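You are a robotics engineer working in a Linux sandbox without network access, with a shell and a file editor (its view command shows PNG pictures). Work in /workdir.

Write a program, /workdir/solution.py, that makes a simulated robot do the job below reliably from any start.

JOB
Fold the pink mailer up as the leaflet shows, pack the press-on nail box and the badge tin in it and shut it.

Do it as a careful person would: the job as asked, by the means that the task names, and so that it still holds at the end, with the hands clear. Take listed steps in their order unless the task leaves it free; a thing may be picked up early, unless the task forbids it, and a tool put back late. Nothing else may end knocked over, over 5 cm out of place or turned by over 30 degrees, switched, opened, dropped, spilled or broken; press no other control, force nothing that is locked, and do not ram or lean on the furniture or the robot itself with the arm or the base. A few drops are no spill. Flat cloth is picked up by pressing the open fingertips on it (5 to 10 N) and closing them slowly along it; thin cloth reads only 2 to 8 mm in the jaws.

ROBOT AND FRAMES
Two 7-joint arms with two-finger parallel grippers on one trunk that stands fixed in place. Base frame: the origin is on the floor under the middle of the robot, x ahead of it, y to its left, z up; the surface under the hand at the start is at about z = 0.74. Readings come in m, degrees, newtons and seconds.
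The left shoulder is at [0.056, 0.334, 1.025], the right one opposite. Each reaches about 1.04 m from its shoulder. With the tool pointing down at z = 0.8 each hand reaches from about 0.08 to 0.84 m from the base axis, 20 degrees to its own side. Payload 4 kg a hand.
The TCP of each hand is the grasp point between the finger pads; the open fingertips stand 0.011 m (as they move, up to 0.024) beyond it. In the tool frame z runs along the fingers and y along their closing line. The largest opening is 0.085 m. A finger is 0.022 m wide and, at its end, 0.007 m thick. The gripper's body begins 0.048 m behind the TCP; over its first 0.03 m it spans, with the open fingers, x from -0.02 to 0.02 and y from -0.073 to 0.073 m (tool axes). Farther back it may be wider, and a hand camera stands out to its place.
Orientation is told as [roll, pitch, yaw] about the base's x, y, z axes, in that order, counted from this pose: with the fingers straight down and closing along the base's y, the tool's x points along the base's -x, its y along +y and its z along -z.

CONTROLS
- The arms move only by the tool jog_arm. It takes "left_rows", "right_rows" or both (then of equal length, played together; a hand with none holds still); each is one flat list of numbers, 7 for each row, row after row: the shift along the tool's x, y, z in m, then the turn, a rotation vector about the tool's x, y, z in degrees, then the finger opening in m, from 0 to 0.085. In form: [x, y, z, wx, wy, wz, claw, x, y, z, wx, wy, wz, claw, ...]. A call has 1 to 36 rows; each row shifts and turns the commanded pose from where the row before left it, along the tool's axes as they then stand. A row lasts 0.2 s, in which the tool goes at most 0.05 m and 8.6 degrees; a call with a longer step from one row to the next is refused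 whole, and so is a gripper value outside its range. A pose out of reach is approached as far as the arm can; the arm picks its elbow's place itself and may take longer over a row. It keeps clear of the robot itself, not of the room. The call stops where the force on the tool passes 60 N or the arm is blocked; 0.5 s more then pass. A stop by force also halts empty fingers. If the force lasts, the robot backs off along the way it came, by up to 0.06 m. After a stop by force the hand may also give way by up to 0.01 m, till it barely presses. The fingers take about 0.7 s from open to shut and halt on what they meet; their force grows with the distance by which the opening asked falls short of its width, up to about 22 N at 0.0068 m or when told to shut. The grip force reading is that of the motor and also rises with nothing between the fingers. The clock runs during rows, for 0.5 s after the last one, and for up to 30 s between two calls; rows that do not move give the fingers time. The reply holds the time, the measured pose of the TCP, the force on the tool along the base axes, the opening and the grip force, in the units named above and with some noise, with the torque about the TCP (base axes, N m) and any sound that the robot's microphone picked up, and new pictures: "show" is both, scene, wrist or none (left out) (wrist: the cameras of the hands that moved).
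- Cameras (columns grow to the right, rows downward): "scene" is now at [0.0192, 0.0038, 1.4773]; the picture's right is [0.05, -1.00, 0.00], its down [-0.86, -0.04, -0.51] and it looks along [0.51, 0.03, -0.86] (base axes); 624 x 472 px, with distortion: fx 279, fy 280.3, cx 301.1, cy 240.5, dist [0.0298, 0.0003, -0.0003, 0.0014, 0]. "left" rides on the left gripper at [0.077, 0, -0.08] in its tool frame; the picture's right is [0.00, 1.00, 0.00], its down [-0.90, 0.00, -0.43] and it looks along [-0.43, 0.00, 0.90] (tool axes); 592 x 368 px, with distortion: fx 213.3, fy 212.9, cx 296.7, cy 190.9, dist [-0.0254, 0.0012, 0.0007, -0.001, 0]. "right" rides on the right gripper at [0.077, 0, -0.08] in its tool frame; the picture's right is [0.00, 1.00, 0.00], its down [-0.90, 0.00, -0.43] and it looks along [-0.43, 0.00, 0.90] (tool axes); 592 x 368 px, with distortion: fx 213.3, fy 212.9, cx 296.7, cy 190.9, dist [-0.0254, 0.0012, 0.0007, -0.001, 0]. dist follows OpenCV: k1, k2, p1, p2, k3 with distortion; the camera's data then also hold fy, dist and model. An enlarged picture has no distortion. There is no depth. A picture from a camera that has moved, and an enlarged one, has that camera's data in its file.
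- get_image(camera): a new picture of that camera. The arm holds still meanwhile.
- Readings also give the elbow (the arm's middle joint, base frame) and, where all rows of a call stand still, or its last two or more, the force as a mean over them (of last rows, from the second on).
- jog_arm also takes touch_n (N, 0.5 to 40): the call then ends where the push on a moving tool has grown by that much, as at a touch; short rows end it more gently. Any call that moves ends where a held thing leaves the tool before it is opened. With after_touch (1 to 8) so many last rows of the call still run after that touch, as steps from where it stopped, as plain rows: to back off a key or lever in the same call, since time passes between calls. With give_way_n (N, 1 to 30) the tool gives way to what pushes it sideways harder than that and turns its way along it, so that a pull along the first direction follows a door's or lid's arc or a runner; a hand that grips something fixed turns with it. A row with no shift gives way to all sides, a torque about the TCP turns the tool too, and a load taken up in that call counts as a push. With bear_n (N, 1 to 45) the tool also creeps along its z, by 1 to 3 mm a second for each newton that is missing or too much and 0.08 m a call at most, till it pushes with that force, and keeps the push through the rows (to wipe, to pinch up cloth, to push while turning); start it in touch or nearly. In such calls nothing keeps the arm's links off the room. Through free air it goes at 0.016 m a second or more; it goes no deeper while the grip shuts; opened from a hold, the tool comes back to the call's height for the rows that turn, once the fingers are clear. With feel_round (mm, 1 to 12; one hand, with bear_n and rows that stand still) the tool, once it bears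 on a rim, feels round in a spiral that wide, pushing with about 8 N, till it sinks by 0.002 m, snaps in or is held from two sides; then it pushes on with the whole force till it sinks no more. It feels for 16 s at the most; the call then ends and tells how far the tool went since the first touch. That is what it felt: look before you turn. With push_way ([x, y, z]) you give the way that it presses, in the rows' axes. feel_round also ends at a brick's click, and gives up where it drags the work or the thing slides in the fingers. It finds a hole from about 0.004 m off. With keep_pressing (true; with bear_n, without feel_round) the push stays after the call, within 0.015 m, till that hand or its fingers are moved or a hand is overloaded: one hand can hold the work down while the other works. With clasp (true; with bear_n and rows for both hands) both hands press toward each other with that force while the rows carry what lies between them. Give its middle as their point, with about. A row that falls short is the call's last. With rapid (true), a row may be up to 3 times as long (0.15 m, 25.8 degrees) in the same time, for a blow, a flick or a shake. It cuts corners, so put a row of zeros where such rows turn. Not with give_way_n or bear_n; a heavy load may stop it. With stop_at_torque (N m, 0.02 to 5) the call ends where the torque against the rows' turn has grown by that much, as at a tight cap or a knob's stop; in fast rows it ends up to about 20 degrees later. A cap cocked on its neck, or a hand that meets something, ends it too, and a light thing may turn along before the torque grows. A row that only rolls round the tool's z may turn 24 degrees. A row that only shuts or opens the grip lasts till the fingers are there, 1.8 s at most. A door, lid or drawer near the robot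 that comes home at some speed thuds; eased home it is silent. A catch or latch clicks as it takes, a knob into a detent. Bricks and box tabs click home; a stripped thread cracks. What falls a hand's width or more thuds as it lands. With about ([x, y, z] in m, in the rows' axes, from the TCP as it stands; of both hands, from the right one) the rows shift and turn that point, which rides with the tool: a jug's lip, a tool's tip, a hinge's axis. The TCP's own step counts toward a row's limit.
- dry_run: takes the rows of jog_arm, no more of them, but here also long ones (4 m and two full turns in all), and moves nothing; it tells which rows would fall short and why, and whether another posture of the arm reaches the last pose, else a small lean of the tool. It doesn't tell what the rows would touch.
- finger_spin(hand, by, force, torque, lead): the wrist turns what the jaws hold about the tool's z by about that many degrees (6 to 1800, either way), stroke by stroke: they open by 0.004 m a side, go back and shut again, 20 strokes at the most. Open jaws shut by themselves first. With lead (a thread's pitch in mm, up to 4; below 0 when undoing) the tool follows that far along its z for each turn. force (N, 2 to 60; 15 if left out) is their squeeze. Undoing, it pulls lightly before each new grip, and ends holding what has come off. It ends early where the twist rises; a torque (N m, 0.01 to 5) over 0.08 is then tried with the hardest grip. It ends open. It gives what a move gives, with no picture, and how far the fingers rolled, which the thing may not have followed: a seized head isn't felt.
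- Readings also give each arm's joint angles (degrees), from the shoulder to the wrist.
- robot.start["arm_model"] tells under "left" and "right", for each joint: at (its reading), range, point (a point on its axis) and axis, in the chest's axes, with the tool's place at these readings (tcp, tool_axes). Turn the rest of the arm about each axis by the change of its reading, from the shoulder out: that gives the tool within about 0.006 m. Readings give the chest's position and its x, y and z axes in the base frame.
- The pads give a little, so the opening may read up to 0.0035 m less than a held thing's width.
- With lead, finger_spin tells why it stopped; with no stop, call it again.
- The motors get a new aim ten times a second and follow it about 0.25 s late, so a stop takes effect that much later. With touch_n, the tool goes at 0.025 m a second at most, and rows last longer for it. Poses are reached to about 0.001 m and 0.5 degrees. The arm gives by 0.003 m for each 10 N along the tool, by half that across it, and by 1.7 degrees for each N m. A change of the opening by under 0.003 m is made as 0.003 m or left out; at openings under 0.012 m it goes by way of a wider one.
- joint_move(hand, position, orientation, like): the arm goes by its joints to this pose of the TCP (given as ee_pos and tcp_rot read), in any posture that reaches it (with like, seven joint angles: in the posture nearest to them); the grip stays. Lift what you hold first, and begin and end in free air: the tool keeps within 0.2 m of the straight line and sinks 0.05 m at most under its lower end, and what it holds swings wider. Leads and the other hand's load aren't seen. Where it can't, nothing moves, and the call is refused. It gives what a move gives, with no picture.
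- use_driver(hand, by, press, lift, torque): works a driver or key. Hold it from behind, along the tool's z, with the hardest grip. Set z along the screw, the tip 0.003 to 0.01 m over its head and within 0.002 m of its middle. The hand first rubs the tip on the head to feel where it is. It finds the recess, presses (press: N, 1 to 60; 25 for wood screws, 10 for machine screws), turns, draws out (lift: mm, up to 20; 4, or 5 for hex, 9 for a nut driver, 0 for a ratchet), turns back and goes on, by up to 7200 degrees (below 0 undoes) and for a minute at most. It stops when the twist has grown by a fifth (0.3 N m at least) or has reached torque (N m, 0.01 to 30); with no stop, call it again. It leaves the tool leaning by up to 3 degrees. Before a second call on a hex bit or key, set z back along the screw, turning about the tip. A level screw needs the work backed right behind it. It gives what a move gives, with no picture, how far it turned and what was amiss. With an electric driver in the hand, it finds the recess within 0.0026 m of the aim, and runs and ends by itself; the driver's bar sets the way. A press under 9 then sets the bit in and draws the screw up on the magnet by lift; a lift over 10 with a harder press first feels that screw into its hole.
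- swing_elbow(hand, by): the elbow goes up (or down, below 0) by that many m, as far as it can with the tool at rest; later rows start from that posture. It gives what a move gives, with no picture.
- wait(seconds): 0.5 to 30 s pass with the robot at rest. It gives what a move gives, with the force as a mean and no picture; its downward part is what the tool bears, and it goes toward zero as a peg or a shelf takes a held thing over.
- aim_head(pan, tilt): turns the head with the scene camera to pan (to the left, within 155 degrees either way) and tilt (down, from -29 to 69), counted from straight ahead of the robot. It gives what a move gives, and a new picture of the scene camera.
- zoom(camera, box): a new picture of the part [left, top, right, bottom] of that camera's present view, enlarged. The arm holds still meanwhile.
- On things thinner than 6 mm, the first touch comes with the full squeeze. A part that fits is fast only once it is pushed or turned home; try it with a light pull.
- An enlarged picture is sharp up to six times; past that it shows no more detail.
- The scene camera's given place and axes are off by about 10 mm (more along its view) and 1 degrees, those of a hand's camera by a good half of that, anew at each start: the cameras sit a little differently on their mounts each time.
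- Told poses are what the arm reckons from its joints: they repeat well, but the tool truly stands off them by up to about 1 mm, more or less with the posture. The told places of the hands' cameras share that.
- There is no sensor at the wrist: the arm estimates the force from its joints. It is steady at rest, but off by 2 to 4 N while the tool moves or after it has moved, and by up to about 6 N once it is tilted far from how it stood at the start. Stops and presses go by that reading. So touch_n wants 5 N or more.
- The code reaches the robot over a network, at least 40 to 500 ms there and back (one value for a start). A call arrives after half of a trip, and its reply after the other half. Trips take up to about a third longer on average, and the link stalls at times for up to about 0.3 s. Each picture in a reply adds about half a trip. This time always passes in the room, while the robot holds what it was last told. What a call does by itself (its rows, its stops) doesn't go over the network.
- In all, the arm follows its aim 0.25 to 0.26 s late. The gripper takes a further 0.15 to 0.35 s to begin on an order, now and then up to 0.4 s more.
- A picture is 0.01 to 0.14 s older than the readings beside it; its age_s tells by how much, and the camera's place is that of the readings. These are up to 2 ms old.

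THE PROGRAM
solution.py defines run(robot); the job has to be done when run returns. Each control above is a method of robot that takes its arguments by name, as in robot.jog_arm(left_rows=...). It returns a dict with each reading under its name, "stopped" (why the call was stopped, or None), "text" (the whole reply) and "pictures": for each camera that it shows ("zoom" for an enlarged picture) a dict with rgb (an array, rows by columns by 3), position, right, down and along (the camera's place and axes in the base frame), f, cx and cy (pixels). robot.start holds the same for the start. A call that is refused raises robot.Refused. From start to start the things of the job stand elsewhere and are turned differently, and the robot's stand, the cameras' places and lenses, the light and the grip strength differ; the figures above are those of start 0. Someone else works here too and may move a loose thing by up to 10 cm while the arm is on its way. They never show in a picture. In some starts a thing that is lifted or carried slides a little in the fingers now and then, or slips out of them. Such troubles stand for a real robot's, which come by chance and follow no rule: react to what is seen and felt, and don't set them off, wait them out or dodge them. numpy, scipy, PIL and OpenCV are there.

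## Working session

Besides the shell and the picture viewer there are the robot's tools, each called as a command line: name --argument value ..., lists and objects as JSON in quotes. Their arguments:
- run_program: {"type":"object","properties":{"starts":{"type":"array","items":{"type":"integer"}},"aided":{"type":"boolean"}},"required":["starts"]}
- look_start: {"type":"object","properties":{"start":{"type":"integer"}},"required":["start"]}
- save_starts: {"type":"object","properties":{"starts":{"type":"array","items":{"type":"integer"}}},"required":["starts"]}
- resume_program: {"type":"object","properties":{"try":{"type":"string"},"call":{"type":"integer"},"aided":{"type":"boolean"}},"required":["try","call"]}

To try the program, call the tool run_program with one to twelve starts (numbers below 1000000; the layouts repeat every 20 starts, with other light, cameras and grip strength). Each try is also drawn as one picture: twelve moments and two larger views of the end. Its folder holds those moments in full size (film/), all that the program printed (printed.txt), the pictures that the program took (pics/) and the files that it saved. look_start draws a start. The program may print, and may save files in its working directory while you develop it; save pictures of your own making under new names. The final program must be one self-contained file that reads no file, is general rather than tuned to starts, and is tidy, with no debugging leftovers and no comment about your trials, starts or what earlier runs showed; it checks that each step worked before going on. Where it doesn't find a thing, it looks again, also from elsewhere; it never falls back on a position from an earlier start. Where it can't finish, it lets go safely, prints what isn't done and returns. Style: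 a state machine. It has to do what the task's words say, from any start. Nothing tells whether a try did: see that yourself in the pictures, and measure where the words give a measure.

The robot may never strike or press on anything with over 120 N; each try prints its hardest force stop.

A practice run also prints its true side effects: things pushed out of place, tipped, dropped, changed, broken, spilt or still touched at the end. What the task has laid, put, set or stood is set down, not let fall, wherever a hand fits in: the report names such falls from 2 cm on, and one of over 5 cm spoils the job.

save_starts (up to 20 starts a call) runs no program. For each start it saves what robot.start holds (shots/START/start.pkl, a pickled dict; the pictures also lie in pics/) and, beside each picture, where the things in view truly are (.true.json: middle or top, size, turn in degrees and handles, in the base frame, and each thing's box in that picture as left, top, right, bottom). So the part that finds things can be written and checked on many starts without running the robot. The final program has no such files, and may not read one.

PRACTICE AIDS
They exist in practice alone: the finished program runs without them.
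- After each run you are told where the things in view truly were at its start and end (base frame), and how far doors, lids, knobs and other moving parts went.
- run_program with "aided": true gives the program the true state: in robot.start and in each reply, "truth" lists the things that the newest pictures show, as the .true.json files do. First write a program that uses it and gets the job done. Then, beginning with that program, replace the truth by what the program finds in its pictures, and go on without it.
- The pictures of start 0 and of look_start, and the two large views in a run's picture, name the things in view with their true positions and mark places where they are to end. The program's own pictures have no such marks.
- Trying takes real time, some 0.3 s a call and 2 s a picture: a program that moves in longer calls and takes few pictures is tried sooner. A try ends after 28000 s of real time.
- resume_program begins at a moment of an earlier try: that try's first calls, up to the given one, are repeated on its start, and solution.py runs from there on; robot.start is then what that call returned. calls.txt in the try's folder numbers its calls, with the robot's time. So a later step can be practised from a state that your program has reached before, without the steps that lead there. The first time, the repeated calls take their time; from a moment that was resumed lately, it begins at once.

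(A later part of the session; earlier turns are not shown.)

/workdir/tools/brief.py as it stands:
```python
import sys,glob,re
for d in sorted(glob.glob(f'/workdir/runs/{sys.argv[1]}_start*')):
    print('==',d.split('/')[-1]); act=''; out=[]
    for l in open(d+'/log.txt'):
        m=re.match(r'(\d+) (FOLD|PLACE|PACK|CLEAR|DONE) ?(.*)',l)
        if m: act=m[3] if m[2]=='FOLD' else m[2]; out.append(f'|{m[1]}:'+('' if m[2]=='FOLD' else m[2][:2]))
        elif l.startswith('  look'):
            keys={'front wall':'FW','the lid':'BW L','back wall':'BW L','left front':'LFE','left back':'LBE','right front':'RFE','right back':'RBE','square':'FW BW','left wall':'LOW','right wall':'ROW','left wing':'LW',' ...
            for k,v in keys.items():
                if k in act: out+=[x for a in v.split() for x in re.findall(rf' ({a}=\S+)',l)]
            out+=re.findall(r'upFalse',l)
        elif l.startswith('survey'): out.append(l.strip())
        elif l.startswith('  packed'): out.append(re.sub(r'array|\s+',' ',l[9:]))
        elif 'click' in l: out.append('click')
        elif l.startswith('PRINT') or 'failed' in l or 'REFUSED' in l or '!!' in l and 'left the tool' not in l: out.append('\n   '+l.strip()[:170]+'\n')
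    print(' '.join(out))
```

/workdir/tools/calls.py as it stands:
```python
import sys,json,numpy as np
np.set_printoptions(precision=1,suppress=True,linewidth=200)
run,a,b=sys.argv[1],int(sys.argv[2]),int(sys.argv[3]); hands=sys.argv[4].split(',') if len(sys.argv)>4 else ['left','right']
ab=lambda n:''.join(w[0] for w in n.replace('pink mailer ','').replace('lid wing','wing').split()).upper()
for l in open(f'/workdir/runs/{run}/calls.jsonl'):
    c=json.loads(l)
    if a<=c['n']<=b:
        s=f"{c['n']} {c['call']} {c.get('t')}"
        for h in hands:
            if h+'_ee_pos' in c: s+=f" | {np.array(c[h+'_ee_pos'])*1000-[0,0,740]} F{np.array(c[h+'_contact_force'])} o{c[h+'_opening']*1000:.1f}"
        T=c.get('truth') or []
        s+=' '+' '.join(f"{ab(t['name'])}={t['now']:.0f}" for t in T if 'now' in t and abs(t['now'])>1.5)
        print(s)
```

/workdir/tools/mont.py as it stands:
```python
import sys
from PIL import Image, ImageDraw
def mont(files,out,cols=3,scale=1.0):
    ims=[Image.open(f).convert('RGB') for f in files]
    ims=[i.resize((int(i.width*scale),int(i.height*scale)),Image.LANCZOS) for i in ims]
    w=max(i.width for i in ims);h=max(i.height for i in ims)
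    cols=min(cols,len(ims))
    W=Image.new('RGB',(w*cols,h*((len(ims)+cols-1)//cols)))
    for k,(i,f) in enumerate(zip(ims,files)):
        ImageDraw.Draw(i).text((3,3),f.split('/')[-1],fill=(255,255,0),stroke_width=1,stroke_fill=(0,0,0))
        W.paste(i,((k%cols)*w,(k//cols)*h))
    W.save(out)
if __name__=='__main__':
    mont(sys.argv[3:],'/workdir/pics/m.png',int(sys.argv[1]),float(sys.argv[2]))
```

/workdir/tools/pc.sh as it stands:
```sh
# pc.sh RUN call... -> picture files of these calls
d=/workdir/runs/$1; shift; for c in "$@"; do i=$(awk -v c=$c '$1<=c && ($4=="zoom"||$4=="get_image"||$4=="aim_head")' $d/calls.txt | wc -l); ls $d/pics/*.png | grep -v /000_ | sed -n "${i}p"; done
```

run_program --starts '[1,16,34,2,5,7]' --aided true

```text
start 1: the program ran to its end; ended at 834 s after 381 calls; force stops 0; side effects: none; picture: runs/034_start1/film.png
truly, at the start (base frame, m): pink mailer middle [0.39, -0.058, 0.741], turned -79.0 degrees; press-on nail box middle [0.489, 0.329, 0.749], turned -100.0 degrees; pink mailer inside top [0.393, -0.057, 0.743], turned -79.0 degrees; badge tin middle [0.468, -0.342, 0.749], turned -52.0 degrees; pink mailer right back ear middle [0.488, -0.154, 0.741], turned to 0.0 degrees (shut 90.0, open 0.0); pink mailer right inner wall middle [0.424, -0.241, 0.741], turned to -0.0 degrees (shut 90.0, open 0.0); pink mailer right wall top middle [0.418, -0.21, 0.741], turned to -0.0 degrees (shut 90.0, open 0.0); pink mailer right outer wall middle [0.412, -0.179, 0.741], turned to -0.0 degrees (shut 90.0, open 0.0); pink mailer right lid wing middle [0.566, -0.13, 0.741], turned to 0.0 degrees (shut 90.0, open 0.0); pink mailer left lid wing middle [0.527, 0.073, 0.741], turned to 0.0 degrees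 (shut 90.0, open 0.0); pink mailer left back ear middle [0.446, 0.067, 0.741], turned to 0.0 degrees (shut 90.0, open 0.0); pink mailer right front ear middle [0.333, -0.183, 0.741], turned to -0.0 degrees (shut 90.0, open 0.0); pink mailer back wall middle [0.469, -0.043, 0.741], turned to -0.0 degrees (shut 90.0, open 0.0); pink mailer left inner wall middle [0.355, 0.125, 0.741], turned to -0.0 degrees (shut 90.0, open 0.0); pink mailer left wall top middle [0.361, 0.094, 0.741], turned to -0.0 degrees (shut 90.0, open 0.0); pink mailer lid middle [0.546, -0.028, 0.741], turned to -0.0 degrees (shut 90.0, open 0.0)
truly, at the end (base frame, m): pink mailer middle [0.497, -0.006, 0.741], turned -93.0 degrees; press-on nail box middle [0.495, 0.033, 0.752], turned 177.0 degrees; pink mailer inside top [0.501, -0.007, 0.743], turned -93.0 degrees; badge tin middle [0.483, -0.045, 0.752], turned -16.0 degrees; pink mailer right lid wing middle [0.519, -0.087, 0.848], turned to 95.8 degrees (shut 90.0, open 0.0); pink mailer right wall top middle [0.493, -0.096, 0.8], turned to 80.2 degrees (shut 90.0, open 0.0); pink mailer right front ear middle [0.464, -0.095, 0.769], turned to 89.4 degrees (shut 90.0, open 0.0); pink mailer left lid wing middle [0.527, 0.072, 0.848], turned to 97.3 degrees (shut 90.0, open 0.0); pink mailer right outer wall middle [0.493, -0.1, 0.771], turned to 89.6 degrees (shut 90.0, open 0.0); pink mailer left wall top middle [0.502, 0.084, 0.8], turned to 80.8 degrees (shut 90.0, open 0.0); pink mailer right inner wall middle [0.493, -0.093, 0.772], turned to 99.0 degrees (shut 90.0, open 0.0); pink mailer left front ear middle [0.473, 0.085, 0.769], turned to 89.4 degrees (shut 90.0, open 0.0); pink mailer left outer wall middle [0.502, 0.087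, 0.771], turned to 89.6 degrees (shut 90.0, open 0.0); pink mailer left inner wall middle [0.502, 0.08, 0.772], turned to 98.4 degrees (shut 90.0, open 0.0); pink mailer tuck flap middle [0.515, -0.007, 0.906], turned to 67.4 degrees (shut 90.0, open 0.0)
truly, parts that move: pink mailer right back ear turns from 90 (shut) to 0 (open) degrees: 0 at the start, -24.3 to 155 on the way, 89.5 at the end; pink mailer right inner wall turns from 90 (shut) to 0 (open) degrees: -0 at the start, -0 to 109.3 on the way, 99 at the end; pink mailer right wall top turns from 90 (shut) to 0 (open) degrees: -0 at the start, -0 to 99.1 on the way, 80.2 at the end; pink mailer right outer wall turns from 90 (shut) to 0 (open) degrees: -0 at the start, -0 to 90.5 on the way, 89.6 at the end; pink mailer right lid wing turns from 90 (shut) to 0 (open) degrees: 0 at the start, -0.4 to 165.4 on the way, 95.8 at the end; pink mailer left lid wing turns from 90 (shut) to 0 (open) degrees: 0 at the start, 0 to 164.9 on the way, 97.3 at the end; pink mailer left back ear turns from 90 (shut) to 0 (open) degrees: 0 at the start, -24.3 to 153 on the way, 89.5 at the end; pink mailer right front ear turns from 90 (shut) to 0 (open) degrees: -0 at the start, -39.4 to 154.9 on the way, 89.4 at the end
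FOLD: a pose was out of reach
FOLD: a pose was out of reach
FOLD: a pose was out of reach
FOLD: a pose was out of reach
FOLD: a pose was out of reach
Not done: fold the tuck flap, shut the lid.

start 16: the program ran to its end; ended at 1235 s after 613 calls; force stops 2, the hardest at 75 N; side effects: none; picture: runs/034_start16/film.png
truly, at the start (base frame, m): pink mailer middle [0.655, 0.044, 0.741], turned 108.0 degrees; press-on nail box middle [0.613, 0.365, 0.749], turned 149.0 degrees; pink mailer inside top [0.651, 0.042, 0.743], turned 108.0 degrees; badge tin middle [0.612, -0.295, 0.749], turned -59.0 degrees; pink mailer right back ear middle [0.544, 0.125, 0.741], turned to 0.0 degrees (shut 90.0, open 0.0); pink mailer right inner wall middle [0.596, 0.22, 0.741], turned to -0.0 degrees (shut 90.0, open 0.0); pink mailer right wall top middle [0.606, 0.191, 0.741], turned to -0.0 degrees (shut 90.0, open 0.0); pink mailer right lid wing middle [0.471, 0.091, 0.741], turned to 0.0 degrees (shut 90.0, open 0.0); pink mailer right outer wall middle [0.616, 0.16, 0.741], turned to -0.0 degrees (shut 90.0, open 0.0); pink mailer right front ear middle [0.694, 0.175, 0.741], turned to -0.0 degrees (shut 90.0, open 0.0); pink mailer back wall middle [0.578, 0.018, 0.741], turned to -0.0 degrees (shut 90.0, open 0.0); pink mailer lid middle [0.504, -0.007, 0.741], turned to -0.0 degrees (shut 90.0, open 0.0); pink mailer tuck flap middle [0.432, -0.031, 0.741], turned to -0.0 degrees (shut 90.0, open 0.0); pink mailer left lid wing middle [0.536, -0.105, 0.741], turned to 0.0 degrees (shut 90.0, open 0.0); pink mailer front wall middle [0.731, 0.069, 0.741], turned to 0.0 degrees (shut 90.0, open 0.0); pink mailer left back ear middle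 [0.615, -0.088, 0.741], turned to 0.0 degrees (shut 90.0, open 0.0)
truly, at the end (base frame, m): pink mailer middle [0.451, 0.001, 0.741], turned -89.0 degrees; press-on nail box middle [0.447, 0.04, 0.752], turned 1.0 degrees; pink mailer left wall top middle [0.45, 0.092, 0.8], turned to 81.9 degrees (shut 90.0, open 0.0); pink mailer right wall top middle [0.453, -0.089, 0.8], turned to 81.6 degrees (shut 90.0, open 0.0); pink mailer left front ear middle [0.421, 0.091, 0.769], turned to 89.5 degrees (shut 90.0, open 0.0); pink mailer left outer wall middle [0.45, 0.095, 0.771], turned to 89.6 degrees (shut 90.0, open 0.0); pink mailer right front ear middle [0.424, -0.089, 0.769], turned to 89.5 degrees (shut 90.0, open 0.0); pink mailer left lid wing middle [0.448, 0.081, 0.785], turned to 97.1 degrees (shut 90.0, open 0.0); pink mailer right outer wall middle [0.453, -0.092, 0.771], turned to 89.6 degrees (shut 90.0, open 0.0); pink mailer left inner wall middle [0.45, 0.088, 0.772], turned to 97.3 degrees (shut 90.0, open 0.0); pink mailer right lid wing middle [0.45, -0.078, 0.786], turned to 98.5 degrees (shut 90.0, open 0.0); pink mailer right inner wall middle [0.453, -0.085, 0.772], turned to 97.6 degrees (shut 90.0, open 0.0)
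truly, parts that move: pink mailer right back ear turns from 90 (shut) to 0 (open) degrees: 0 at the start, -22.4 to 156.1 on the way, 89.5 at the end; pink mailer right inner wall turns from 90 (shut) to 0 (open) degrees: -0 at the start, -0 to 109.4 on the way, 97.6 at the end; pink mailer right wall top turns from 90 (shut) to 0 (open) degrees: -0 at the start, -0 to 99 on the way, 81.6 at the end; pink mailer right lid wing turns from 90 (shut) to 0 (open) degrees: 0 at the start, -0.4 to 169.8 on the way, 98.5 at the end; pink mailer right outer wall turns from 90 (shut) to 0 (open) degrees: -0 at the start, -0 to 90.5 on the way, 89.6 at the end; pink mailer right front ear turns from 90 (shut) to 0 (open) degrees: -0 at the start, -24.7 to 153.3 on the way, 89.5 at the end; pink mailer back wall turns from 90 (shut) to 0 (open) degrees: -0 at the start, -0 to 146.1 on the way, 91.3 at the end; pink mailer lid turns from 90 (shut) to 0 (open) degrees: -0 at the start, -2.9 to 81.7 on the way, 81 at the end
FOLD: a pose was out of reach
FOLD: a pose was out of reach
FOLD: a pose was out of reach
PLACE: the mailer was moved
CHECK: the lid stands at only 81 degrees
CHECK: the lid stands at only 81 degrees
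PLACE: stopped in row 4 (right hand): the force on the tool passed its limit at 60 N (the readings are from after the stop); the commanded pose is now the measured one
CHECK: the lid stands at only 81 degrees
PLACE: stopped in row 4 (right hand): the force on the tool passed its limit at 75 N (the readings are from after the stop); the commanded pose is now the measured one
CHECK: the lid stands at only 80 degrees
The mailer is folded, packed and shut.

start 34: the program ran to its end; ended at 249 s after 122 calls; force stops 0; side effects: none; picture: runs/034_start34/film.png
truly, at the start (base frame, m): pink mailer middle [0.415, -0.12, 0.741], turned -78.0 degrees; press-on nail box middle [0.555, 0.221, 0.749], turned 160.0 degrees; pink mailer inside top [0.419, -0.119, 0.743], turned -78.0 degrees; badge tin middle [0.519, -0.399, 0.749], turned -130.0 degrees; pink mailer right inner wall middle [0.454, -0.303, 0.741], turned to -0.0 degrees (shut 90.0, open 0.0); pink mailer right wall top middle [0.447, -0.272, 0.741], turned to -0.0 degrees (shut 90.0, open 0.0); pink mailer right outer wall middle [0.441, -0.24, 0.741], turned to -0.0 degrees (shut 90.0, open 0.0); pink mailer right back ear middle [0.516, -0.214, 0.741], turned to 0.0 degrees (shut 90.0, open 0.0); pink mailer right front ear middle [0.361, -0.246, 0.741], turned to -0.0 degrees (shut 90.0, open 0.0); pink mailer left back ear middle [0.47, 0.006, 0.741], turned to 0.0 degrees (shut 90.0, open 0.0); pink mailer left inner wall middle [0.377, 0.062, 0.741], turned to -0.0 degrees (shut 90.0, open 0.0); pink mailer left wall top middle [0.384, 0.031, 0.741], turned to -0.0 degrees (shut 90.0, open 0.0); pink mailer left outer wall middle [0.39, 0.0, 0.741], turned to -0.0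 degrees (shut 90.0, open 0.0); pink mailer left lid wing middle [0.551, 0.013, 0.741], turned to 0.0 degrees (shut 90.0, open 0.0); pink mailer right lid wing middle [0.593, -0.188, 0.741], turned to 0.0 degrees (shut 90.0, open 0.0); pink mailer left front ear middle [0.315, -0.026, 0.741], turned to -0.0 degrees (shut 90.0, open 0.0)
truly, at the end (base frame, m): pink mailer middle [0.415, -0.12, 0.741], turned -78.0 degrees; press-on nail box middle [0.491, 0.229, 0.749], turned 161.0 degrees; pink mailer inside top [0.419, -0.119, 0.743], turned -78.0 degrees; badge tin middle [0.519, -0.399, 0.749], turned -130.0 degrees; pink mailer right inner wall middle [0.454, -0.303, 0.741], turned to -0.0 degrees (shut 90.0, open 0.0); pink mailer right wall top middle [0.447, -0.272, 0.741], turned to -0.0 degrees (shut 90.0, open 0.0); pink mailer right front ear middle [0.361, -0.246, 0.741], turned to -0.0 degrees (shut 90.0, open 0.0); pink mailer right outer wall middle [0.441, -0.24, 0.741], turned to -0.0 degrees (shut 90.0, open 0.0); pink mailer right back ear middle [0.516, -0.214, 0.741], turned to 0.0 degrees (shut 90.0, open 0.0); pink mailer front wall middle [0.337, -0.137, 0.741], turned to 0.0 degrees (shut 90.0, open 0.0); pink mailer right lid wing middle [0.593, -0.188, 0.741], turned to 0.0 degrees (shut 90.0, open 0.0); pink mailer back wall middle [0.494, -0.104, 0.741], turned to -0.0 degrees (shut 90.0, open 0.0); pink mailer left inner wall middle [0.377, 0.062, 0.741], turned to -0.0 degrees (shut 90.0, open 0.0)
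truly, parts that move: pink mailer right inner wall turns from 90 (shut) to 0 (open) degrees: -0 at the start, -0 to -0 on the way, -0 at the end; pink mailer right wall top turns from 90 (shut) to 0 (open) degrees: -0 at the start, -0 to -0 on the way, -0 at the end; pink mailer right outer wall turns from 90 (shut) to 0 (open) degrees: -0 at the start, -0 to -0 on the way, -0 at the end; pink mailer right back ear turns from 90 (shut) to 0 (open) degrees: 0 at the start, 0 to 0 on the way, 0 at the end; pink mailer right front ear turns from 90 (shut) to 0 (open) degrees: -0 at the start, -0 to -0 on the way, -0 at the end; pink mailer left back ear turns from 90 (shut) to 0 (open) degrees: 0 at the start, 0 to 0 on the way, 0 at the end; pink mailer left inner wall turns from 90 (shut) to 0 (open) degrees: -0 at the start, -0 to -0 on the way, -0 at the end; pink mailer left wall top turns from 90 (shut) to 0 (open) degrees: -0 at the start, -0 to -0 on the way, -0 at the end
CLEAR: the fingers came down on the badge tin
CLEAR: the fingers came down on the badge tin
CLEAR: the fingers came down on the badge tin
CLEAR: the fingers came down on the badge tin
CLEAR: the fingers came down on the badge tin
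Not done: fold the front wall, raise the lid, fold the back wall, fold the left front ear, fold the left back ear, fold the right front ear, fold the right back ear, square the walls, raise the left wall, raise the right wall, roll the left wall in, roll the right wall in, fold the left wing, fold the right wing, fold the tuck flap, shut the lid, pack the badge tin, pack the nail box.

start 2: the program ran to its end; ended at 962 s after 411 calls; force stops 0; side effects: none; picture: runs/034_start2/film.png
truly, at the start (base frame, m): pink mailer middle [0.445, -0.069, 0.741], turned -101.0 degrees; press-on nail box middle [0.49, 0.276, 0.749], turned 7.0 degrees; pink mailer inside top [0.449, -0.07, 0.743], turned -101.0 degrees; badge tin middle [0.501, -0.319, 0.749], turned -73.0 degrees; pink mailer left wall top middle [0.474, 0.083, 0.741], turned to -0.0 degrees (shut 90.0, open 0.0); pink mailer left inner wall middle [0.48, 0.114, 0.741], turned to -0.0 degrees (shut 90.0, open 0.0); pink mailer left outer wall middle [0.468, 0.052, 0.741], turned to -0.0 degrees (shut 90.0, open 0.0); pink mailer left front ear middle [0.388, 0.056, 0.741], turned to -0.0 degrees (shut 90.0, open 0.0); pink mailer right inner wall middle [0.41, -0.252, 0.741], turned to -0.0 degrees (shut 90.0, open 0.0); pink mailer left back ear middle [0.544, 0.027, 0.741], turned to 0.0 degrees (shut 90.0, open 0.0); pink mailer right wall top middle [0.416, -0.221, 0.741], turned to -0.0 degrees (shut 90.0, open 0.0); pink mailer right back ear middle [0.502, -0.194, 0.741], turned to 0.0 degrees (shut 90.0, open 0.0); pink mailer right outer wall middle [0.422, -0.189, 0.741], turned to -0.0 degrees (shut 90.0, open 0.0); pink mailer right lid wing middle [0.583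, -0.2, 0.741], turned to 0.0 degrees (shut 90.0, open 0.0); pink mailer front wall middle [0.366, -0.054, 0.741], turned to 0.0 degrees (shut 90.0, open 0.0); pink mailer right front ear middle [0.346, -0.165, 0.741], turned to -0.0 degrees (shut 90.0, open 0.0)
truly, at the end (base frame, m): pink mailer middle [0.484, -0.007, 0.741], turned -86.0 degrees; press-on nail box middle [0.477, 0.032, 0.752], turned 4.0 degrees; pink mailer inside top [0.488, -0.007, 0.743], turned -86.0 degrees; badge tin middle [0.485, -0.046, 0.752], turned -32.0 degrees; pink mailer right lid wing middle [0.518, -0.084, 0.849], turned to 97.0 degrees (shut 90.0, open 0.0); pink mailer right wall top middle [0.491, -0.097, 0.8], turned to 81.0 degrees (shut 90.0, open 0.0); pink mailer left lid wing middle [0.507, 0.074, 0.849], turned to 98.9 degrees (shut 90.0, open 0.0); pink mailer left wall top middle [0.478, 0.083, 0.8], turned to 80.0 degrees (shut 90.0, open 0.0); pink mailer right front ear middle [0.462, -0.099, 0.769], turned to 89.4 degrees (shut 90.0, open 0.0); pink mailer right outer wall middle [0.491, -0.1, 0.771], turned to 89.6 degrees (shut 90.0, open 0.0); pink mailer right inner wall middle [0.491, -0.093, 0.772], turned to 98.2 degrees (shut 90.0, open 0.0); pink mailer left front ear middle [0.449, 0.081, 0.769], turned to 89.4 degrees (shut 90.0, open 0.0); pink mailer left outer wall middle [0.478, 0.086, 0.771], turned to 89.6 degrees (shut 90.0, open 0.0); pink mailer left inner wall middle [0.478, 0.079, 0.772], turned to 99.2 degrees (shut 90.0, open 0.0); pink mailer tuck flap middle [0.506, -0.005, 0.907], turned to 68.8 degrees (shut 90.0, open 0.0)
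truly, parts that move: pink mailer left wall top turns from 90 (shut) to 0 (open) degrees: -0 at the start, -0.1 to 94.4 on the way, 80 at the end; pink mailer left inner wall turns from 90 (shut) to 0 (open) degrees: -0 at the start, -0 to 109.2 on the way, 99.2 at the end; pink mailer left outer wall turns from 90 (shut) to 0 (open) degrees: -0 at the start, -0 to 90.4 on the way, 89.6 at the end; pink mailer left front ear turns from 90 (shut) to 0 (open) degrees: -0 at the start, -31.6 to 150.4 on the way, 89.4 at the end; pink mailer right inner wall turns from 90 (shut) to 0 (open) degrees: -0 at the start, -0 to 110 on the way, 98.2 at the end; pink mailer left back ear turns from 90 (shut) to 0 (open) degrees: 0 at the start, -20.8 to 160.8 on the way, 89.5 at the end; pink mailer right wall top turns from 90 (shut) to 0 (open) degrees: -0 at the start, -0.1 to 98.8 on the way, 81 at the end; pink mailer right back ear turns from 90 (shut) to 0 (open) degrees: 0 at the start, -20.8 to 156.3 on the way, 89.5 at the end
PACK: stopped in row 1 (right hand): the held thing left the tool; the commanded pose is now the measured one
FOLD: a pose was out of reach
FOLD: a pose was out of reach
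FOLD: a pose was out of reach
FOLD: a pose was out of reach
FOLD: a pose was out of reach
Not done: fold the tuck flap, shut the lid.

start 5: the program ran to its end; ended at 859 s after 421 calls; force stops 0; side effects: none; picture: runs/034_start5/film.png
truly, at the start (base frame, m): pink mailer middle [0.51, 0.091, 0.741], turned -51.0 degrees; press-on nail box middle [0.605, 0.385, 0.749], turned -176.0 degrees; pink mailer inside top [0.514, 0.094, 0.743], turned -51.0 degrees; badge tin middle [0.529, -0.21, 0.749], turned -109.0 degrees; pink mailer right front ear middle [0.52, -0.046, 0.741], turned to -0.0 degrees (shut 90.0, open 0.0); pink mailer right wall top middle [0.608, -0.029, 0.741], turned to -0.0 degrees (shut 90.0, open 0.0); pink mailer right inner wall middle [0.628, -0.053, 0.741], turned to -0.0 degrees (shut 90.0, open 0.0); pink mailer right outer wall middle [0.588, -0.004, 0.741], turned to -0.0 degrees (shut 90.0, open 0.0); pink mailer front wall middle [0.448, 0.04, 0.741], turned to 0.0 degrees (shut 90.0, open 0.0); pink mailer right back ear middle [0.643, 0.054, 0.741], turned to 0.0 degrees (shut 90.0, open 0.0); pink mailer left inner wall middle [0.393, 0.236, 0.741], turned to -0.0 degrees (shut 90.0, open 0.0); pink mailer left back ear middle [0.501, 0.228, 0.741], turned to 0.0 degrees (shut 90.0, open 0.0); pink mailer left wall top middle [0.413, 0.211, 0.741], turned to -0.0 degrees (shut 90.0, open 0.0); pink mailer left outer wall middle [0.433, 0.186, 0.741], turned to -0.0 degrees (shut 90.0, open 0.0); pink mailer left lid wing middle [0.569, 0.272, 0.741], turned to 0.0 degrees (shut 90.0, open 0.0); pink mailer back wall middle [0.573, 0.142, 0.741], turned to -0.0 degrees (shut 90.0, open 0.0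)
truly, at the end (base frame, m): pink mailer middle [0.477, -0.019, 0.741], turned -89.0 degrees; press-on nail box middle [0.471, 0.023, 0.752], turned -178.0 degrees; pink mailer inside top [0.481, -0.019, 0.743], turned -89.0 degrees; badge tin middle [0.473, -0.058, 0.752], turned -71.0 degrees; pink mailer right lid wing middle [0.503, -0.097, 0.847], turned to 99.8 degrees (shut 90.0, open 0.0); pink mailer right wall top middle [0.478, -0.109, 0.8], turned to 81.2 degrees (shut 90.0, open 0.0); pink mailer right front ear middle [0.449, -0.109, 0.769], turned to 89.4 degrees (shut 90.0, open 0.0); pink mailer right outer wall middle [0.478, -0.112, 0.771], turned to 89.6 degrees (shut 90.0, open 0.0); pink mailer right inner wall middle [0.478, -0.105, 0.772], turned to 98.0 degrees (shut 90.0, open 0.0); pink mailer left lid wing middle [0.5, 0.061, 0.847], turned to 97.1 degrees (shut 90.0, open 0.0); pink mailer left wall top middle [0.475, 0.072, 0.8], turned to 80.1 degrees (shut 90.0, open 0.0); pink mailer left front ear middle [0.446, 0.071, 0.769], turned to 89.4 degrees (shut 90.0, open 0.0); pink mailer left outer wall middle [0.475, 0.075, 0.771], turned to 89.6 degrees (shut 90.0, open 0.0); pink mailer tuck flap middle [0.492, -0.018, 0.905], turned to 68.2 degrees (shut 90.0, open 0.0); pink mailer left inner wall middle [0.475, 0.068, 0.772], turned to 99.1 degrees (shut 90.0, open 0.0)
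truly, parts that move: pink mailer right front ear turns from 90 (shut) to 0 (open) degrees: -0 at the start, -31.2 to 151.3 on the way, 89.4 at the end; pink mailer right wall top turns from 90 (shut) to 0 (open) degrees: -0 at the start, -0.2 to 99.1 on the way, 81.2 at the end; pink mailer right inner wall turns from 90 (shut) to 0 (open) degrees: -0 at the start, -0 to 109.3 on the way, 98 at the end; pink mailer right outer wall turns from 90 (shut) to 0 (open) degrees: -0 at the start, -0 to 90.6 on the way, 89.6 at the end; pink mailer front wall turns from 90 (shut) to 0 (open) degrees: 0 at the start, 0 to 147.7 on the way, 89.5 at the end; pink mailer right back ear turns from 90 (shut) to 0 (open) degrees: 0 at the start, -17.7 to 156.5 on the way, 89.5 at the end; pink mailer left inner wall turns from 90 (shut) to 0 (open) degrees: -0 at the start, -0 to 109.4 on the way, 99.1 at the end; pink mailer left back ear turns from 90 (shut) to 0 (open) degrees: 0 at the start, -17.7 to 157.7 on the way, 89.5 at the end
FOLD: a pose was out of reach
FOLD: a pose was out of reach
FOLD: a pose was out of reach
FOLD: a pose was out of reach
FOLD: a pose was out of reach
Not done: fold the tuck flap, shut the lid.

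start 7: the program ran to its end; ended at 357 s after 190 calls; force stops 0; side effects: none; picture: runs/034_start7/film.png
truly, at the start (base frame, m): pink mailer middle [0.473, 0.16, 0.741], turned -94.0 degrees; press-on nail box middle [0.531, 0.457, 0.749], turned -81.0 degrees; pink mailer inside top [0.477, 0.159, 0.743], turned -94.0 degrees; badge tin middle [0.572, -0.171, 0.749], turned -69.0 degrees; pink mailer right inner wall middle [0.46, -0.026, 0.741], turned to -0.0 degrees (shut 90.0, open 0.0); pink mailer right front ear middle [0.386, 0.054, 0.741], turned to -0.0 degrees (shut 90.0, open 0.0); pink mailer left inner wall middle [0.487, 0.346, 0.741], turned to -0.0 degrees (shut 90.0, open 0.0); pink mailer right wall top middle [0.462, 0.005, 0.741], turned to -0.0 degrees (shut 90.0, open 0.0); pink mailer left front ear middle [0.403, 0.278, 0.741], turned to -0.0 degrees (shut 90.0, open 0.0); pink mailer left wall top middle [0.485, 0.314, 0.741], turned to -0.0 degrees (shut 90.0, open 0.0); pink mailer left outer wall middle [0.483, 0.282, 0.741], turned to -0.0 degrees (shut 90.0, open 0.0); pink mailer right outer wall middle [0.464, 0.038, 0.741], turned to -0.0 degrees (shut 90.0, open 0.0); pink mailer left back ear middle [0.561, 0.266, 0.741], turned to 0.0 degrees (shut 90.0, open 0.0); pink mailer right back ear middle [0.544, 0.042, 0.741], turned to 0.0 degrees (shut 90.0, open 0.0); pink mailer front wall middle [0.393, 0.166, 0.741], turned to 0.0 degrees (shut 90.0, open 0.0); pink mailer back wall middle [0.554, 0.154, 0.741], turned to -0.0 degrees (shut 90.0, open 0.0)
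truly, at the end (base frame, m): pink mailer middle [0.368, 0.017, 0.742], turned -74.0 degrees; press-on nail box middle [0.531, 0.457, 0.749], turned -81.0 degrees; pink mailer inside top [0.372, 0.018, 0.743], turned -74.0 degrees; badge tin middle [0.572, -0.317, 0.749], turned -73.0 degrees; pink mailer left inner wall middle [0.317, 0.196, 0.742], turned to 0.0 degrees (shut 90.0, open 0.0); pink mailer right inner wall middle [0.418, -0.163, 0.742], turned to 0.0 degrees (shut 90.0, open 0.0); pink mailer left wall top middle [0.326, 0.166, 0.742], turned to 0.0 degrees (shut 90.0, open 0.0); pink mailer left back ear middle [0.413, 0.146, 0.742], turned to 0.0 degrees (shut 90.0, open 0.0); pink mailer left lid wing middle [0.494, 0.159, 0.742], turned to 0.0 degrees (shut 90.0, open 0.0); pink mailer right wall top middle [0.41, -0.132, 0.742], turned to 0.4 degrees (shut 90.0, open 0.0); pink mailer left outer wall middle [0.335, 0.135, 0.742], turned to -0.0 degrees (shut 90.0, open 0.0); pink mailer right front ear middle [0.341, -0.107, 0.768], turned to -13.4 degrees (shut 90.0, open 0.0); pink mailer left front ear middle [0.281, 0.108, 0.768], turned to -13.4 degrees (shut 90.0, open 0.0); pink mailer right outer wall middle [0.401, -0.101, 0.741], turned to -0.0 degrees (shut 90.0, open 0.0); pink mailer right back ear middle [0.474, -0.07, 0.742], turned to 0.3 degrees (shut 90.0, open 0.0)
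truly, parts that move: pink mailer right inner wall turns from 90 (shut) to 0 (open) degrees: -0 at the start, -0 to -0 on the way, 0 at the end; pink mailer right front ear turns from 90 (shut) to 0 (open) degrees: -0 at the start, -28.8 to 0.1 on the way, -13.4 at the end; pink mailer left inner wall turns from 90 (shut) to 0 (open) degrees: -0 at the start, -0 to -0 on the way, 0 at the end; pink mailer right wall top turns from 90 (shut) to 0 (open) degrees: -0 at the start, -0 to 0.4 on the way, 0.4 at the end; pink mailer left front ear turns from 90 (shut) to 0 (open) degrees: -0 at the start, -28.8 to 0.1 on the way, -13.4 at the end; pink mailer left wall top turns from 90 (shut) to 0 (open) degrees: -0 at the start, -0 to -0 on the way, 0 at the end; pink mailer left outer wall turns from 90 (shut) to 0 (open) degrees: -0 at the start, -0 to 0.3 on the way, -0 at the end; pink mailer right outer wall turns from 90 (shut) to 0 (open) degrees: -0 at the start, -0 to 0.4 on the way, -0 at the end
FOLD: the flap's edge did not come up
FOLD: the flap's edge did not come up
FOLD: the flap's edge did not come up
FOLD: the flap's edge did not come up
FOLD: the flap's edge did not come up
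Not done: raise the lid, fold the back wall, fold the left front ear, fold the left back ear, fold the right front ear, fold the right back ear, square the walls, raise the left wall, raise the right wall, roll the left wall in, roll the right wall in, fold the left wing, fold the right wing, fold the tuck flap, shut the lid, pack the nail box, pack the badge tin.
```

```bash
cd /workdir; python tools/brief.py 034
```

```text
== 034_start1
survey 52.9 [389.  -58.5 -78.8] [223. 652.] True |28:PL |39: FW=86 |59:PL |68: BW=72 L=3 |89: BW=85 L=2 |103:PL |112: LFE=92/90 |126: LBE=89/88 |141: RFE=91/90 |155: RBE=91/90 |169: FW=87 BW=86 |186: LOW=49/49 |206: ROW=49/49 |226: click LOW=90/90 |244: click ROW=90/90 |261: LW=98/97 |275: RW=98/96 |289:PA nail box [-36.1 4.7 89.4] [ ([-36.7, 5.4, 12. ])]  |306:PA badge tin [35.5 4.8 89.3] [ ([35.3, 5.5, 12. ])]  |322: 
   !! 327 702.3 jog_arm None ["right hand out of reach, approached as far as the arm can: row 22 (row 22: the arm would meet the robot's body; short by 0.004 m and 5.0 degre
 
   PRINT 327 FOLD: a pose was out of reach
 
   !! 328 703.2 jog_arm None ["right hand out of reach, approached as far as the arm can: row 1 (row 1: the arm would meet the robot's body; short by 0.001 m and 6.0 degrees
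 L=1 TF=48 |334: 
   !! 339 731.8 jog_arm None ["right hand out of reach, approached as far as the arm can: row 22 (row 22: the arm would meet the robot's body; short by 0.004 m and 5.0 degre
 
   PRINT 339 FOLD: a pose was out of reach
 
   !! 340 732.7 jog_arm None ["right hand out of reach, approached as far as the arm can: row 1 (row 1: the arm would meet the robot's body; short by 0.002 m and 6.0 degrees
 L=9 TF=59 |346: 
   !! 351 758.3 jog_arm None ["right hand out of reach, approached as far as the arm can: row 22 (row 22: the arm would meet the robot's body; short by 0.004 m and 5.0 degre
 
   PRINT 351 FOLD: a pose was out of reach
 
   !! 352 759.2 jog_arm None ["right hand out of reach, approached as far as the arm can: row 1 (row 1: the arm would meet the robot's body; short by 0.003 m and 6.0 degrees
 L=8 TF=63 |358: 
   !! 363 789.2 jog_arm None ["right hand out of reach, approached as far as the arm can: row 22 (row 22: the arm would meet the robot's body; short by 0.004 m and 5.0 degre
 
   PRINT 363 FOLD: a pose was out of reach
 
   !! 364 790.2 jog_arm None ["right hand out of reach, approached as far as the arm can: row 1 (row 1: the arm would meet the robot's body; short by 0.001 m and 6.0 degrees
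 L=9 TF=64 |370: 
   !! 375 819.7 jog_arm None ["right hand out of reach, approached as far as the arm can: row 22 (row 22: the arm would meet the robot's body; short by 0.004 m and 5.0 degre
 
   PRINT 375 FOLD: a pose was out of reach
 
   !! 376 820.7 jog_arm None ["right hand out of reach, approached as far as the arm can: row 1 (row 1: the arm would meet the robot's body; short by 0.003 m and 5.0 degrees
 
   PRINT 381 Not done: fold the tuck flap, shut the lid.

== 034_start16
survey 55.0 [655.2  43.1 108. ] [373. 811.] True |28:PL |38:PL |49:PL |59:PL |70:PL |81:PL |91:PL |101: FW=84 |121:PL |130: BW=72 L=3/1 |151: BW=85 L=2 |165:PL |174: LFE=89/88 |188: LBE=90/90 |202: RFE=89/88 |216: RBE=91/90 |230: FW=84 BW=84 |246: LOW=48/48 |266: ROW=49/48 |286: click LOW=90/90 |313: click ROW=90/90 |330: LW=98/98 |344: RW=98/99 |359:PA nail box [ -37.7 5.6 -269.5] [ ([-37.7, 3.9, 12. ])]  |376:PA badge tin [ 35.4 6.9 -269.4] [ ([36.3, 7.6, 12. ])]  |392: 
   !! 397 802.5 jog_arm None ["right hand out of reach, approached as far as the arm can: row 22 (row 22: the arm would meet the robot's body; short by 0.003 m and 4.0 degre
 
   PRINT 397 FOLD: a pose was out of reach
 
   !! 398 803.4 jog_arm None ["right hand out of reach, approached as far as the arm can: row 1 (row 1: the arm would meet the robot's body; short by 0.002 m and 4.0 degrees
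 L=2 TF=47 |406: 
   !! 411 833.8 jog_arm None ["right hand out of reach, approached as far as the arm can: row 22 (row 22: the arm would meet the robot's body; short by 0.004 m and 5.0 degre
 
   PRINT 411 FOLD: a pose was out of reach
 
   !! 412 834.7 jog_arm None ["right hand out of reach, approached as far as the arm can: row 1 (row 1: the arm would meet the robot's body; short by 0.003 m and 5.0 degrees
 L=9 TF=59 |418: 
   !! 423 859.6 jog_arm None ["right hand out of reach, approached as far as the arm can: row 22 (row 22: the arm would meet the robot's body; short by 0.003 m and 4.0 degre
 
   PRINT 423 FOLD: a pose was out of reach
 
   !! 424 860.5 jog_arm None ["right hand out of reach, approached as far as the arm can: row 1 (row 1: the arm would meet the robot's body; short by 0.002 m and 4.0 degrees
 L=9 TF=62 |430: L=9 TF=65 |440:PL 
   PRINT 443 PLACE: the mailer was moved
 |451:PL |459: BW=93 L=81 
   PRINT 481 CHECK: the lid stands at only 81 degrees
 BW=93 L=80 |488: BW=93 L=81 
   PRINT 505 CHECK: the lid stands at only 81 degrees
 BW=93 L=81 |512:PL 
   !! 516 1053.7 jog_arm stopped in row 4 (right hand): the force on the tool passed its limit at 60 N (the readings are from after the stop); the commanded pose is now the 
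 
   PRINT 516 PLACE: stopped in row 4 (right hand): the force on the tool passed its limit at 60 N (the readings are from after the stop); the commanded pose is now the measu
 |525: BW=92 L=81 
   PRINT 542 CHECK: the lid stands at only 81 degrees
 BW=93 L=81 |549:PL 
   !! 553 1117.1 jog_arm stopped in row 4 (right hand): the force on the tool passed its limit at 75 N (the readings are from after the stop); the commanded pose is now the 
 
   PRINT 553 PLACE: stopped in row 4 (right hand): the force on the tool passed its limit at 75 N (the readings are from after the stop); the commanded pose is now the measu
 |562:PL |572: BW=93 L=80 
   PRINT 589 CHECK: the lid stands at only 80 degrees
 BW=93 L=81 |596: BW=93 L=80 |613:DO 
   PRINT 613 The mailer is folded, packed and shut.

== 034_start2
survey 56.9 [ 444.7  -68.7 -101.2] [271. 718.] True |28:CL |39:PL |49: FW=86 |69:PL |78: BW=73 L=3 |99: BW=84 L=2 |113:PL |122: LFE=88/87 |136: LBE=91/93 |150: RFE=90/89 |164: RBE=92/91 |179: FW=87 BW=84 |195: LOW=49/49 |215: ROW=49/49 |235: click LOW=90/90 |257: click ROW=90/90 |275: LW=98/99 |289: RW=98/97 |303:PA nail box [-35.8 4.9 269. ] [ ([-36.4, 2.8, 12. ])]  |320:PA 
   PRINT 328 PACK: stopped in row 1 (right hand): the held thing left the tool; the commanded pose is now the measured one
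 |336:PA badge tin [37.4 6. 90.8] [ ([37.5, 5.8, 12. ])]  |352: 
   !! 357 817.0 jog_arm None ["right hand out of reach, approached as far as the arm can: row 22 (row 22: the arm would meet the robot's body; short by 0.004 m and 5.0 degre
 
   PRINT 357 FOLD: a pose was out of reach
 
   !! 358 818.1 jog_arm None ["right hand out of reach, approached as far as the arm can: row 1 (row 1: the arm would meet the robot's body; short by 0.001 m and 6.0 degrees
 L=3 TF=40 |364: 
   !! 369 849.5 jog_arm None ["right hand out of reach, approached as far as the arm can: row 22 (row 22: the arm would meet the robot's body; short by 0.004 m and 5.0 degre
 
   PRINT 369 FOLD: a pose was out of reach
 
   !! 370 850.6 jog_arm None ["right hand out of reach, approached as far as the arm can: row 1 (row 1: the arm would meet the robot's body; short by 0.001 m and 5.0 degrees
 L=6 TF=62 |376: 
   !! 381 880.0 jog_arm None ["right hand out of reach, approached as far as the arm can: row 22 (row 22: the arm would meet the robot's body; short by 0.004 m and 5.0 degre
 
   PRINT 381 FOLD: a pose was out of reach
 
   !! 382 881.1 jog_arm None ["right hand out of reach, approached as far as the arm can: row 1 (row 1: the arm would meet the robot's body; short by 0.001 m and 6.0 degrees
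 L=6 TF=65 |388: 
   !! 393 911.4 jog_arm None ["right hand out of reach, approached as far as the arm can: row 22 (row 22: the arm would meet the robot's body; short by 0.004 m and 5.0 degre
 
   PRINT 393 FOLD: a pose was out of reach
 
   !! 394 912.5 jog_arm None ["right hand out of reach, approached as far as the arm can: row 1 (row 1: the arm would meet the robot's body; short by 0.003 m and 6.0 degrees
 L=7 TF=64 |400: 
   !! 405 945.7 jog_arm None ["right hand out of reach, approached as far as the arm can: row 22 (row 22: the arm would meet the robot's body; short by 0.004 m and 5.0 degre
 
   PRINT 405 FOLD: a pose was out of reach
 
   !! 406 946.8 jog_arm None ["right hand out of reach, approached as far as the arm can: row 1 (row 1: the arm would meet the robot's body; short by 0.003 m and 6.0 degrees
 
   PRINT 411 Not done: fold the tuck flap, shut the lid.

== 034_start34
survey 91.3 [ 415.3 -119.6  -79. ] [271. 730.] False |41:CL 
   PRINT 46 CLEAR: the fingers came down on the badge tin
 |59:CL 
   PRINT 64 CLEAR: the fingers came down on the badge tin
 |77:CL 
   PRINT 82 CLEAR: the fingers came down on the badge tin
 |95:CL 
   PRINT 100 CLEAR: the fingers came down on the badge tin
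 |113:CL 
   PRINT 118 CLEAR: the fingers came down on the badge tin
 
   PRINT 122 Not done: fold the front wall, raise the lid, fold the back wall, fold the left front ear, fold the left back ear, fold the right front ear, fold the right back

== 034_start5
survey 47.4 [511.1  91.5 -50.2] [325. 757.] True |28:CL |39:PL |49:PL |60:PL |70: FW=85 |90:PL |99: BW=72 L=3 |120: BW=84 L=2 |134:PL |143: LFE=89/88 |157: LBE=92/92 |171: RFE=89/87 |186: RBE=92/91 |202: FW=86 BW=82 |218: LOW=49/48 |238: ROW=48/48 |258: click LOW=90/90 |276: click ROW=91/90 |293: LW=98/97 |307: RW=98/100 |321:PA nail box [-36.1 4.6 90.3] [ ([-36.3, 2.2, 12. ])]  |338:PA badge tin [34.5 7.6 88.8] [ ([34.9, 5.9, 12. ])]  |354: 
   !! 359 712.0 jog_arm None ["right hand out of reach, approached as far as the arm can: row 22 (row 22: the arm would meet the robot's body; short by 0.004 m and 5.0 degre
 
   PRINT 359 FOLD: a pose was out of reach
 
   !! 360 712.9 jog_arm None ["right hand out of reach, approached as far as the arm can: row 1 (row 1: the arm would meet the robot's body; short by 0.001 m and 7.0 degrees
 L=3 TF=42 |366: 
   !! 371 742.5 jog_arm None ["right hand out of reach, approached as far as the arm can: row 22 (row 22: the arm would meet the robot's body; short by 0.004 m and 5.0 degre
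 
   PRINT 371 FOLD: a pose was out of reach
 
   !! 372 743.3 jog_arm None ["right hand out of reach, approached as far as the arm can: row 1 (row 1: the arm would meet the robot's body; short by 0.004 m and 6.0 degrees
 L=10 TF=61 |378: 
   !! 383 770.3 jog_arm None ["right hand out of reach, approached as far as the arm can: row 22 (row 22: the arm would meet the robot's body; short by 0.004 m and 5.0 degre
 
   PRINT 383 FOLD: a pose was out of reach
 
   !! 384 771.1 jog_arm None ["right hand out of reach, approached as far as the arm can: row 1 (row 1: the arm would meet the robot's body; short by 0.001 m and 6.0 degrees
 L=9 TF=64 |390: 
   !! 395 800.0 jog_arm None ["right hand out of reach, approached as far as the arm can: row 22 (row 22: the arm would meet the robot's body; short by 0.004 m and 5.0 degre
 
   PRINT 395 FOLD: a pose was out of reach
 
   !! 396 800.8 jog_arm None ["right hand out of reach, approached as far as the arm can: row 1 (row 1: the arm would meet the robot's body; short by 0.001 m and 6.0 degrees
 L=9 TF=66 |402:PL |410: 
   !! 415 843.1 jog_arm None ["right hand out of reach, approached as far as the arm can: row 22 (row 22: the arm would meet the robot's body; short by 0.004 m and 5.0 degre
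 
   PRINT 415 FOLD: a pose was out of reach
 
   !! 416 844.0 jog_arm None ["right hand out of reach, approached as far as the arm can: row 1 (row 1: the arm would meet the robot's body; short by 0.002 m and 6.0 degrees
 
   PRINT 421 Not done: fold the tuck flap, shut the lid.

== 034_start7
survey 53.3 [473.2 159.4 -94.2] [319. 763.] True |28:CL |39:PL |49: FW=85 |68:PL |77: 
   PRINT 89 FOLD: the flap's edge did not come up
 BW=-1 L=1 upFalse |100: 
   PRINT 112 FOLD: the flap's edge did not come up
 BW=-1 L=1 upFalse |123: 
   PRINT 135 FOLD: the flap's edge did not come up
 BW=-2 L=2 upFalse |146: 
   PRINT 158 FOLD: the flap's edge did not come up
 BW=-2 L=2 upFalse |169: 
   PRINT 181 FOLD: the flap's edge did not come up
 
   PRINT 190 Not done: raise the lid, fold the back wall, fold the left front ear, fold the left back ear, fold the right front ear, fold the right back ear, square the wall
```

```bash
cd /workdir; sed -i "s/out.append('\\\\n   '+l.strip()\[:170\]+'\\\\n')/out.append('\\\\n   '+l.strip()[:130])/" tools/brief.py; python tools/calls.py 034_start7 83 90 | cut -c1-140; python tools/calls.py 034_start7 106 112 left| cut -c1-140;  grep -o "lag\[[^]]*\]" runs/034_start7/log.txt | tr '\n' ' '; for r in 1 16 2 5; do grep -A2 "raise the lid" runs/034_start$r/log.txt | grep -o "lag.*"; done; python tools/mont.py 2 1 $(sh tools/pc.sh 034_start7 89) $(sh tools/pc.sh 034_start5 111)
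```

```text
83 zoom None RFE=-13 FW=85 LFE=-13
84 jog_arm 159.5 | [654.9  69.2  25.3] F[ 2.2 -0.5  1.8] o56.4 | [ 395.6 -122.3   23.4] F[-3.6 -4.1 34.5] o0.0 RFE=-13 FW=85
85 jog_arm 161.5 | [641.1  66.6  19.7] F[6.6 1.1 1.7] o56.4 | [ 395.6 -122.2   23.4] F[-3.6 -3.8 34.7] o0.0 RFE=-13 FW=85
86 jog_arm 162.2 | [640.9  66.7  19.7] F[6.5 1.3 1.7] o56.4 | [ 395.6 -122.2   23.4] F[-3.5 -3.9 34.6] o0.0 RFE=-13 FW=85
87 jog_arm 164.0 | [639.7  61.8  30.5] F[ 2.4  1.3 -0.8] o56.4 | [ 395.6 -122.1   23.4] F[-3.7 -3.4 34.8] o0.0 RFE=-13 FW=85
88 jog_arm 166.4 | [636.9  64.6  22.7] F[ 2.4 -1.7 -0.5] o56.4 | [ 395.6 -122.1   23.4] F[-3.6 -3.7 34.8] o0.0 RFE=-13 FW=85
89 get_image None RFE=-13 FW=85
90 jog_arm 169.1 | [639.4  60.9  30.7] F[ 2.1  1.5 -0.5] o56.4 | [ 395.6 -122.    23.4] F[-3.4 -3.4 34.8] o0.0 RFE=-13 FW=85
106 zoom None RFE=-13 FW=85 LFE=-13
107 jog_arm 201.0 | [654.6  70.8  26. ] F[0.9 1.6 0.9] o56.8 RFE=-13 FW=85
108 jog_arm 203.0 | [640.4  68.3  20.4] F[ 5.5  0.9 -1. ] o56.4 RFE=-13 FW=85
109 jog_arm 203.8 | [640.1  68.6  20.2] F[ 5.4  1.  -1. ] o56.4 RFE=-13 FW=85
110 jog_arm 205.6 | [639.   63.6  31.4] F[ 2.  -0.5 -1.1] o56.8 RFE=-13 FW=85
111 jog_arm 208.1 | [635.8  66.   23.7] F[ 1.2 -0.3  0.2] o56.8 RFE=-13 FW=85
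112 get_image None RFE=-13 FW=85
lag[ 1.7 -0.2  1.1] lag[ 1.  -3.4  1.1] lag[-0.2  5.1  1.3] lag[-0.   4.8  2. ] lag[-0.9  4.4  1.7] lag[-0.6  4.8  2.4] lag[-1.6  6.   1.6] upTrue
lag[-0.6  4.1  1. ] upTrue
lag[-1.5  4.6  2.7] upTrue
lag[-0.7  3.2  2.5] upTrue
```

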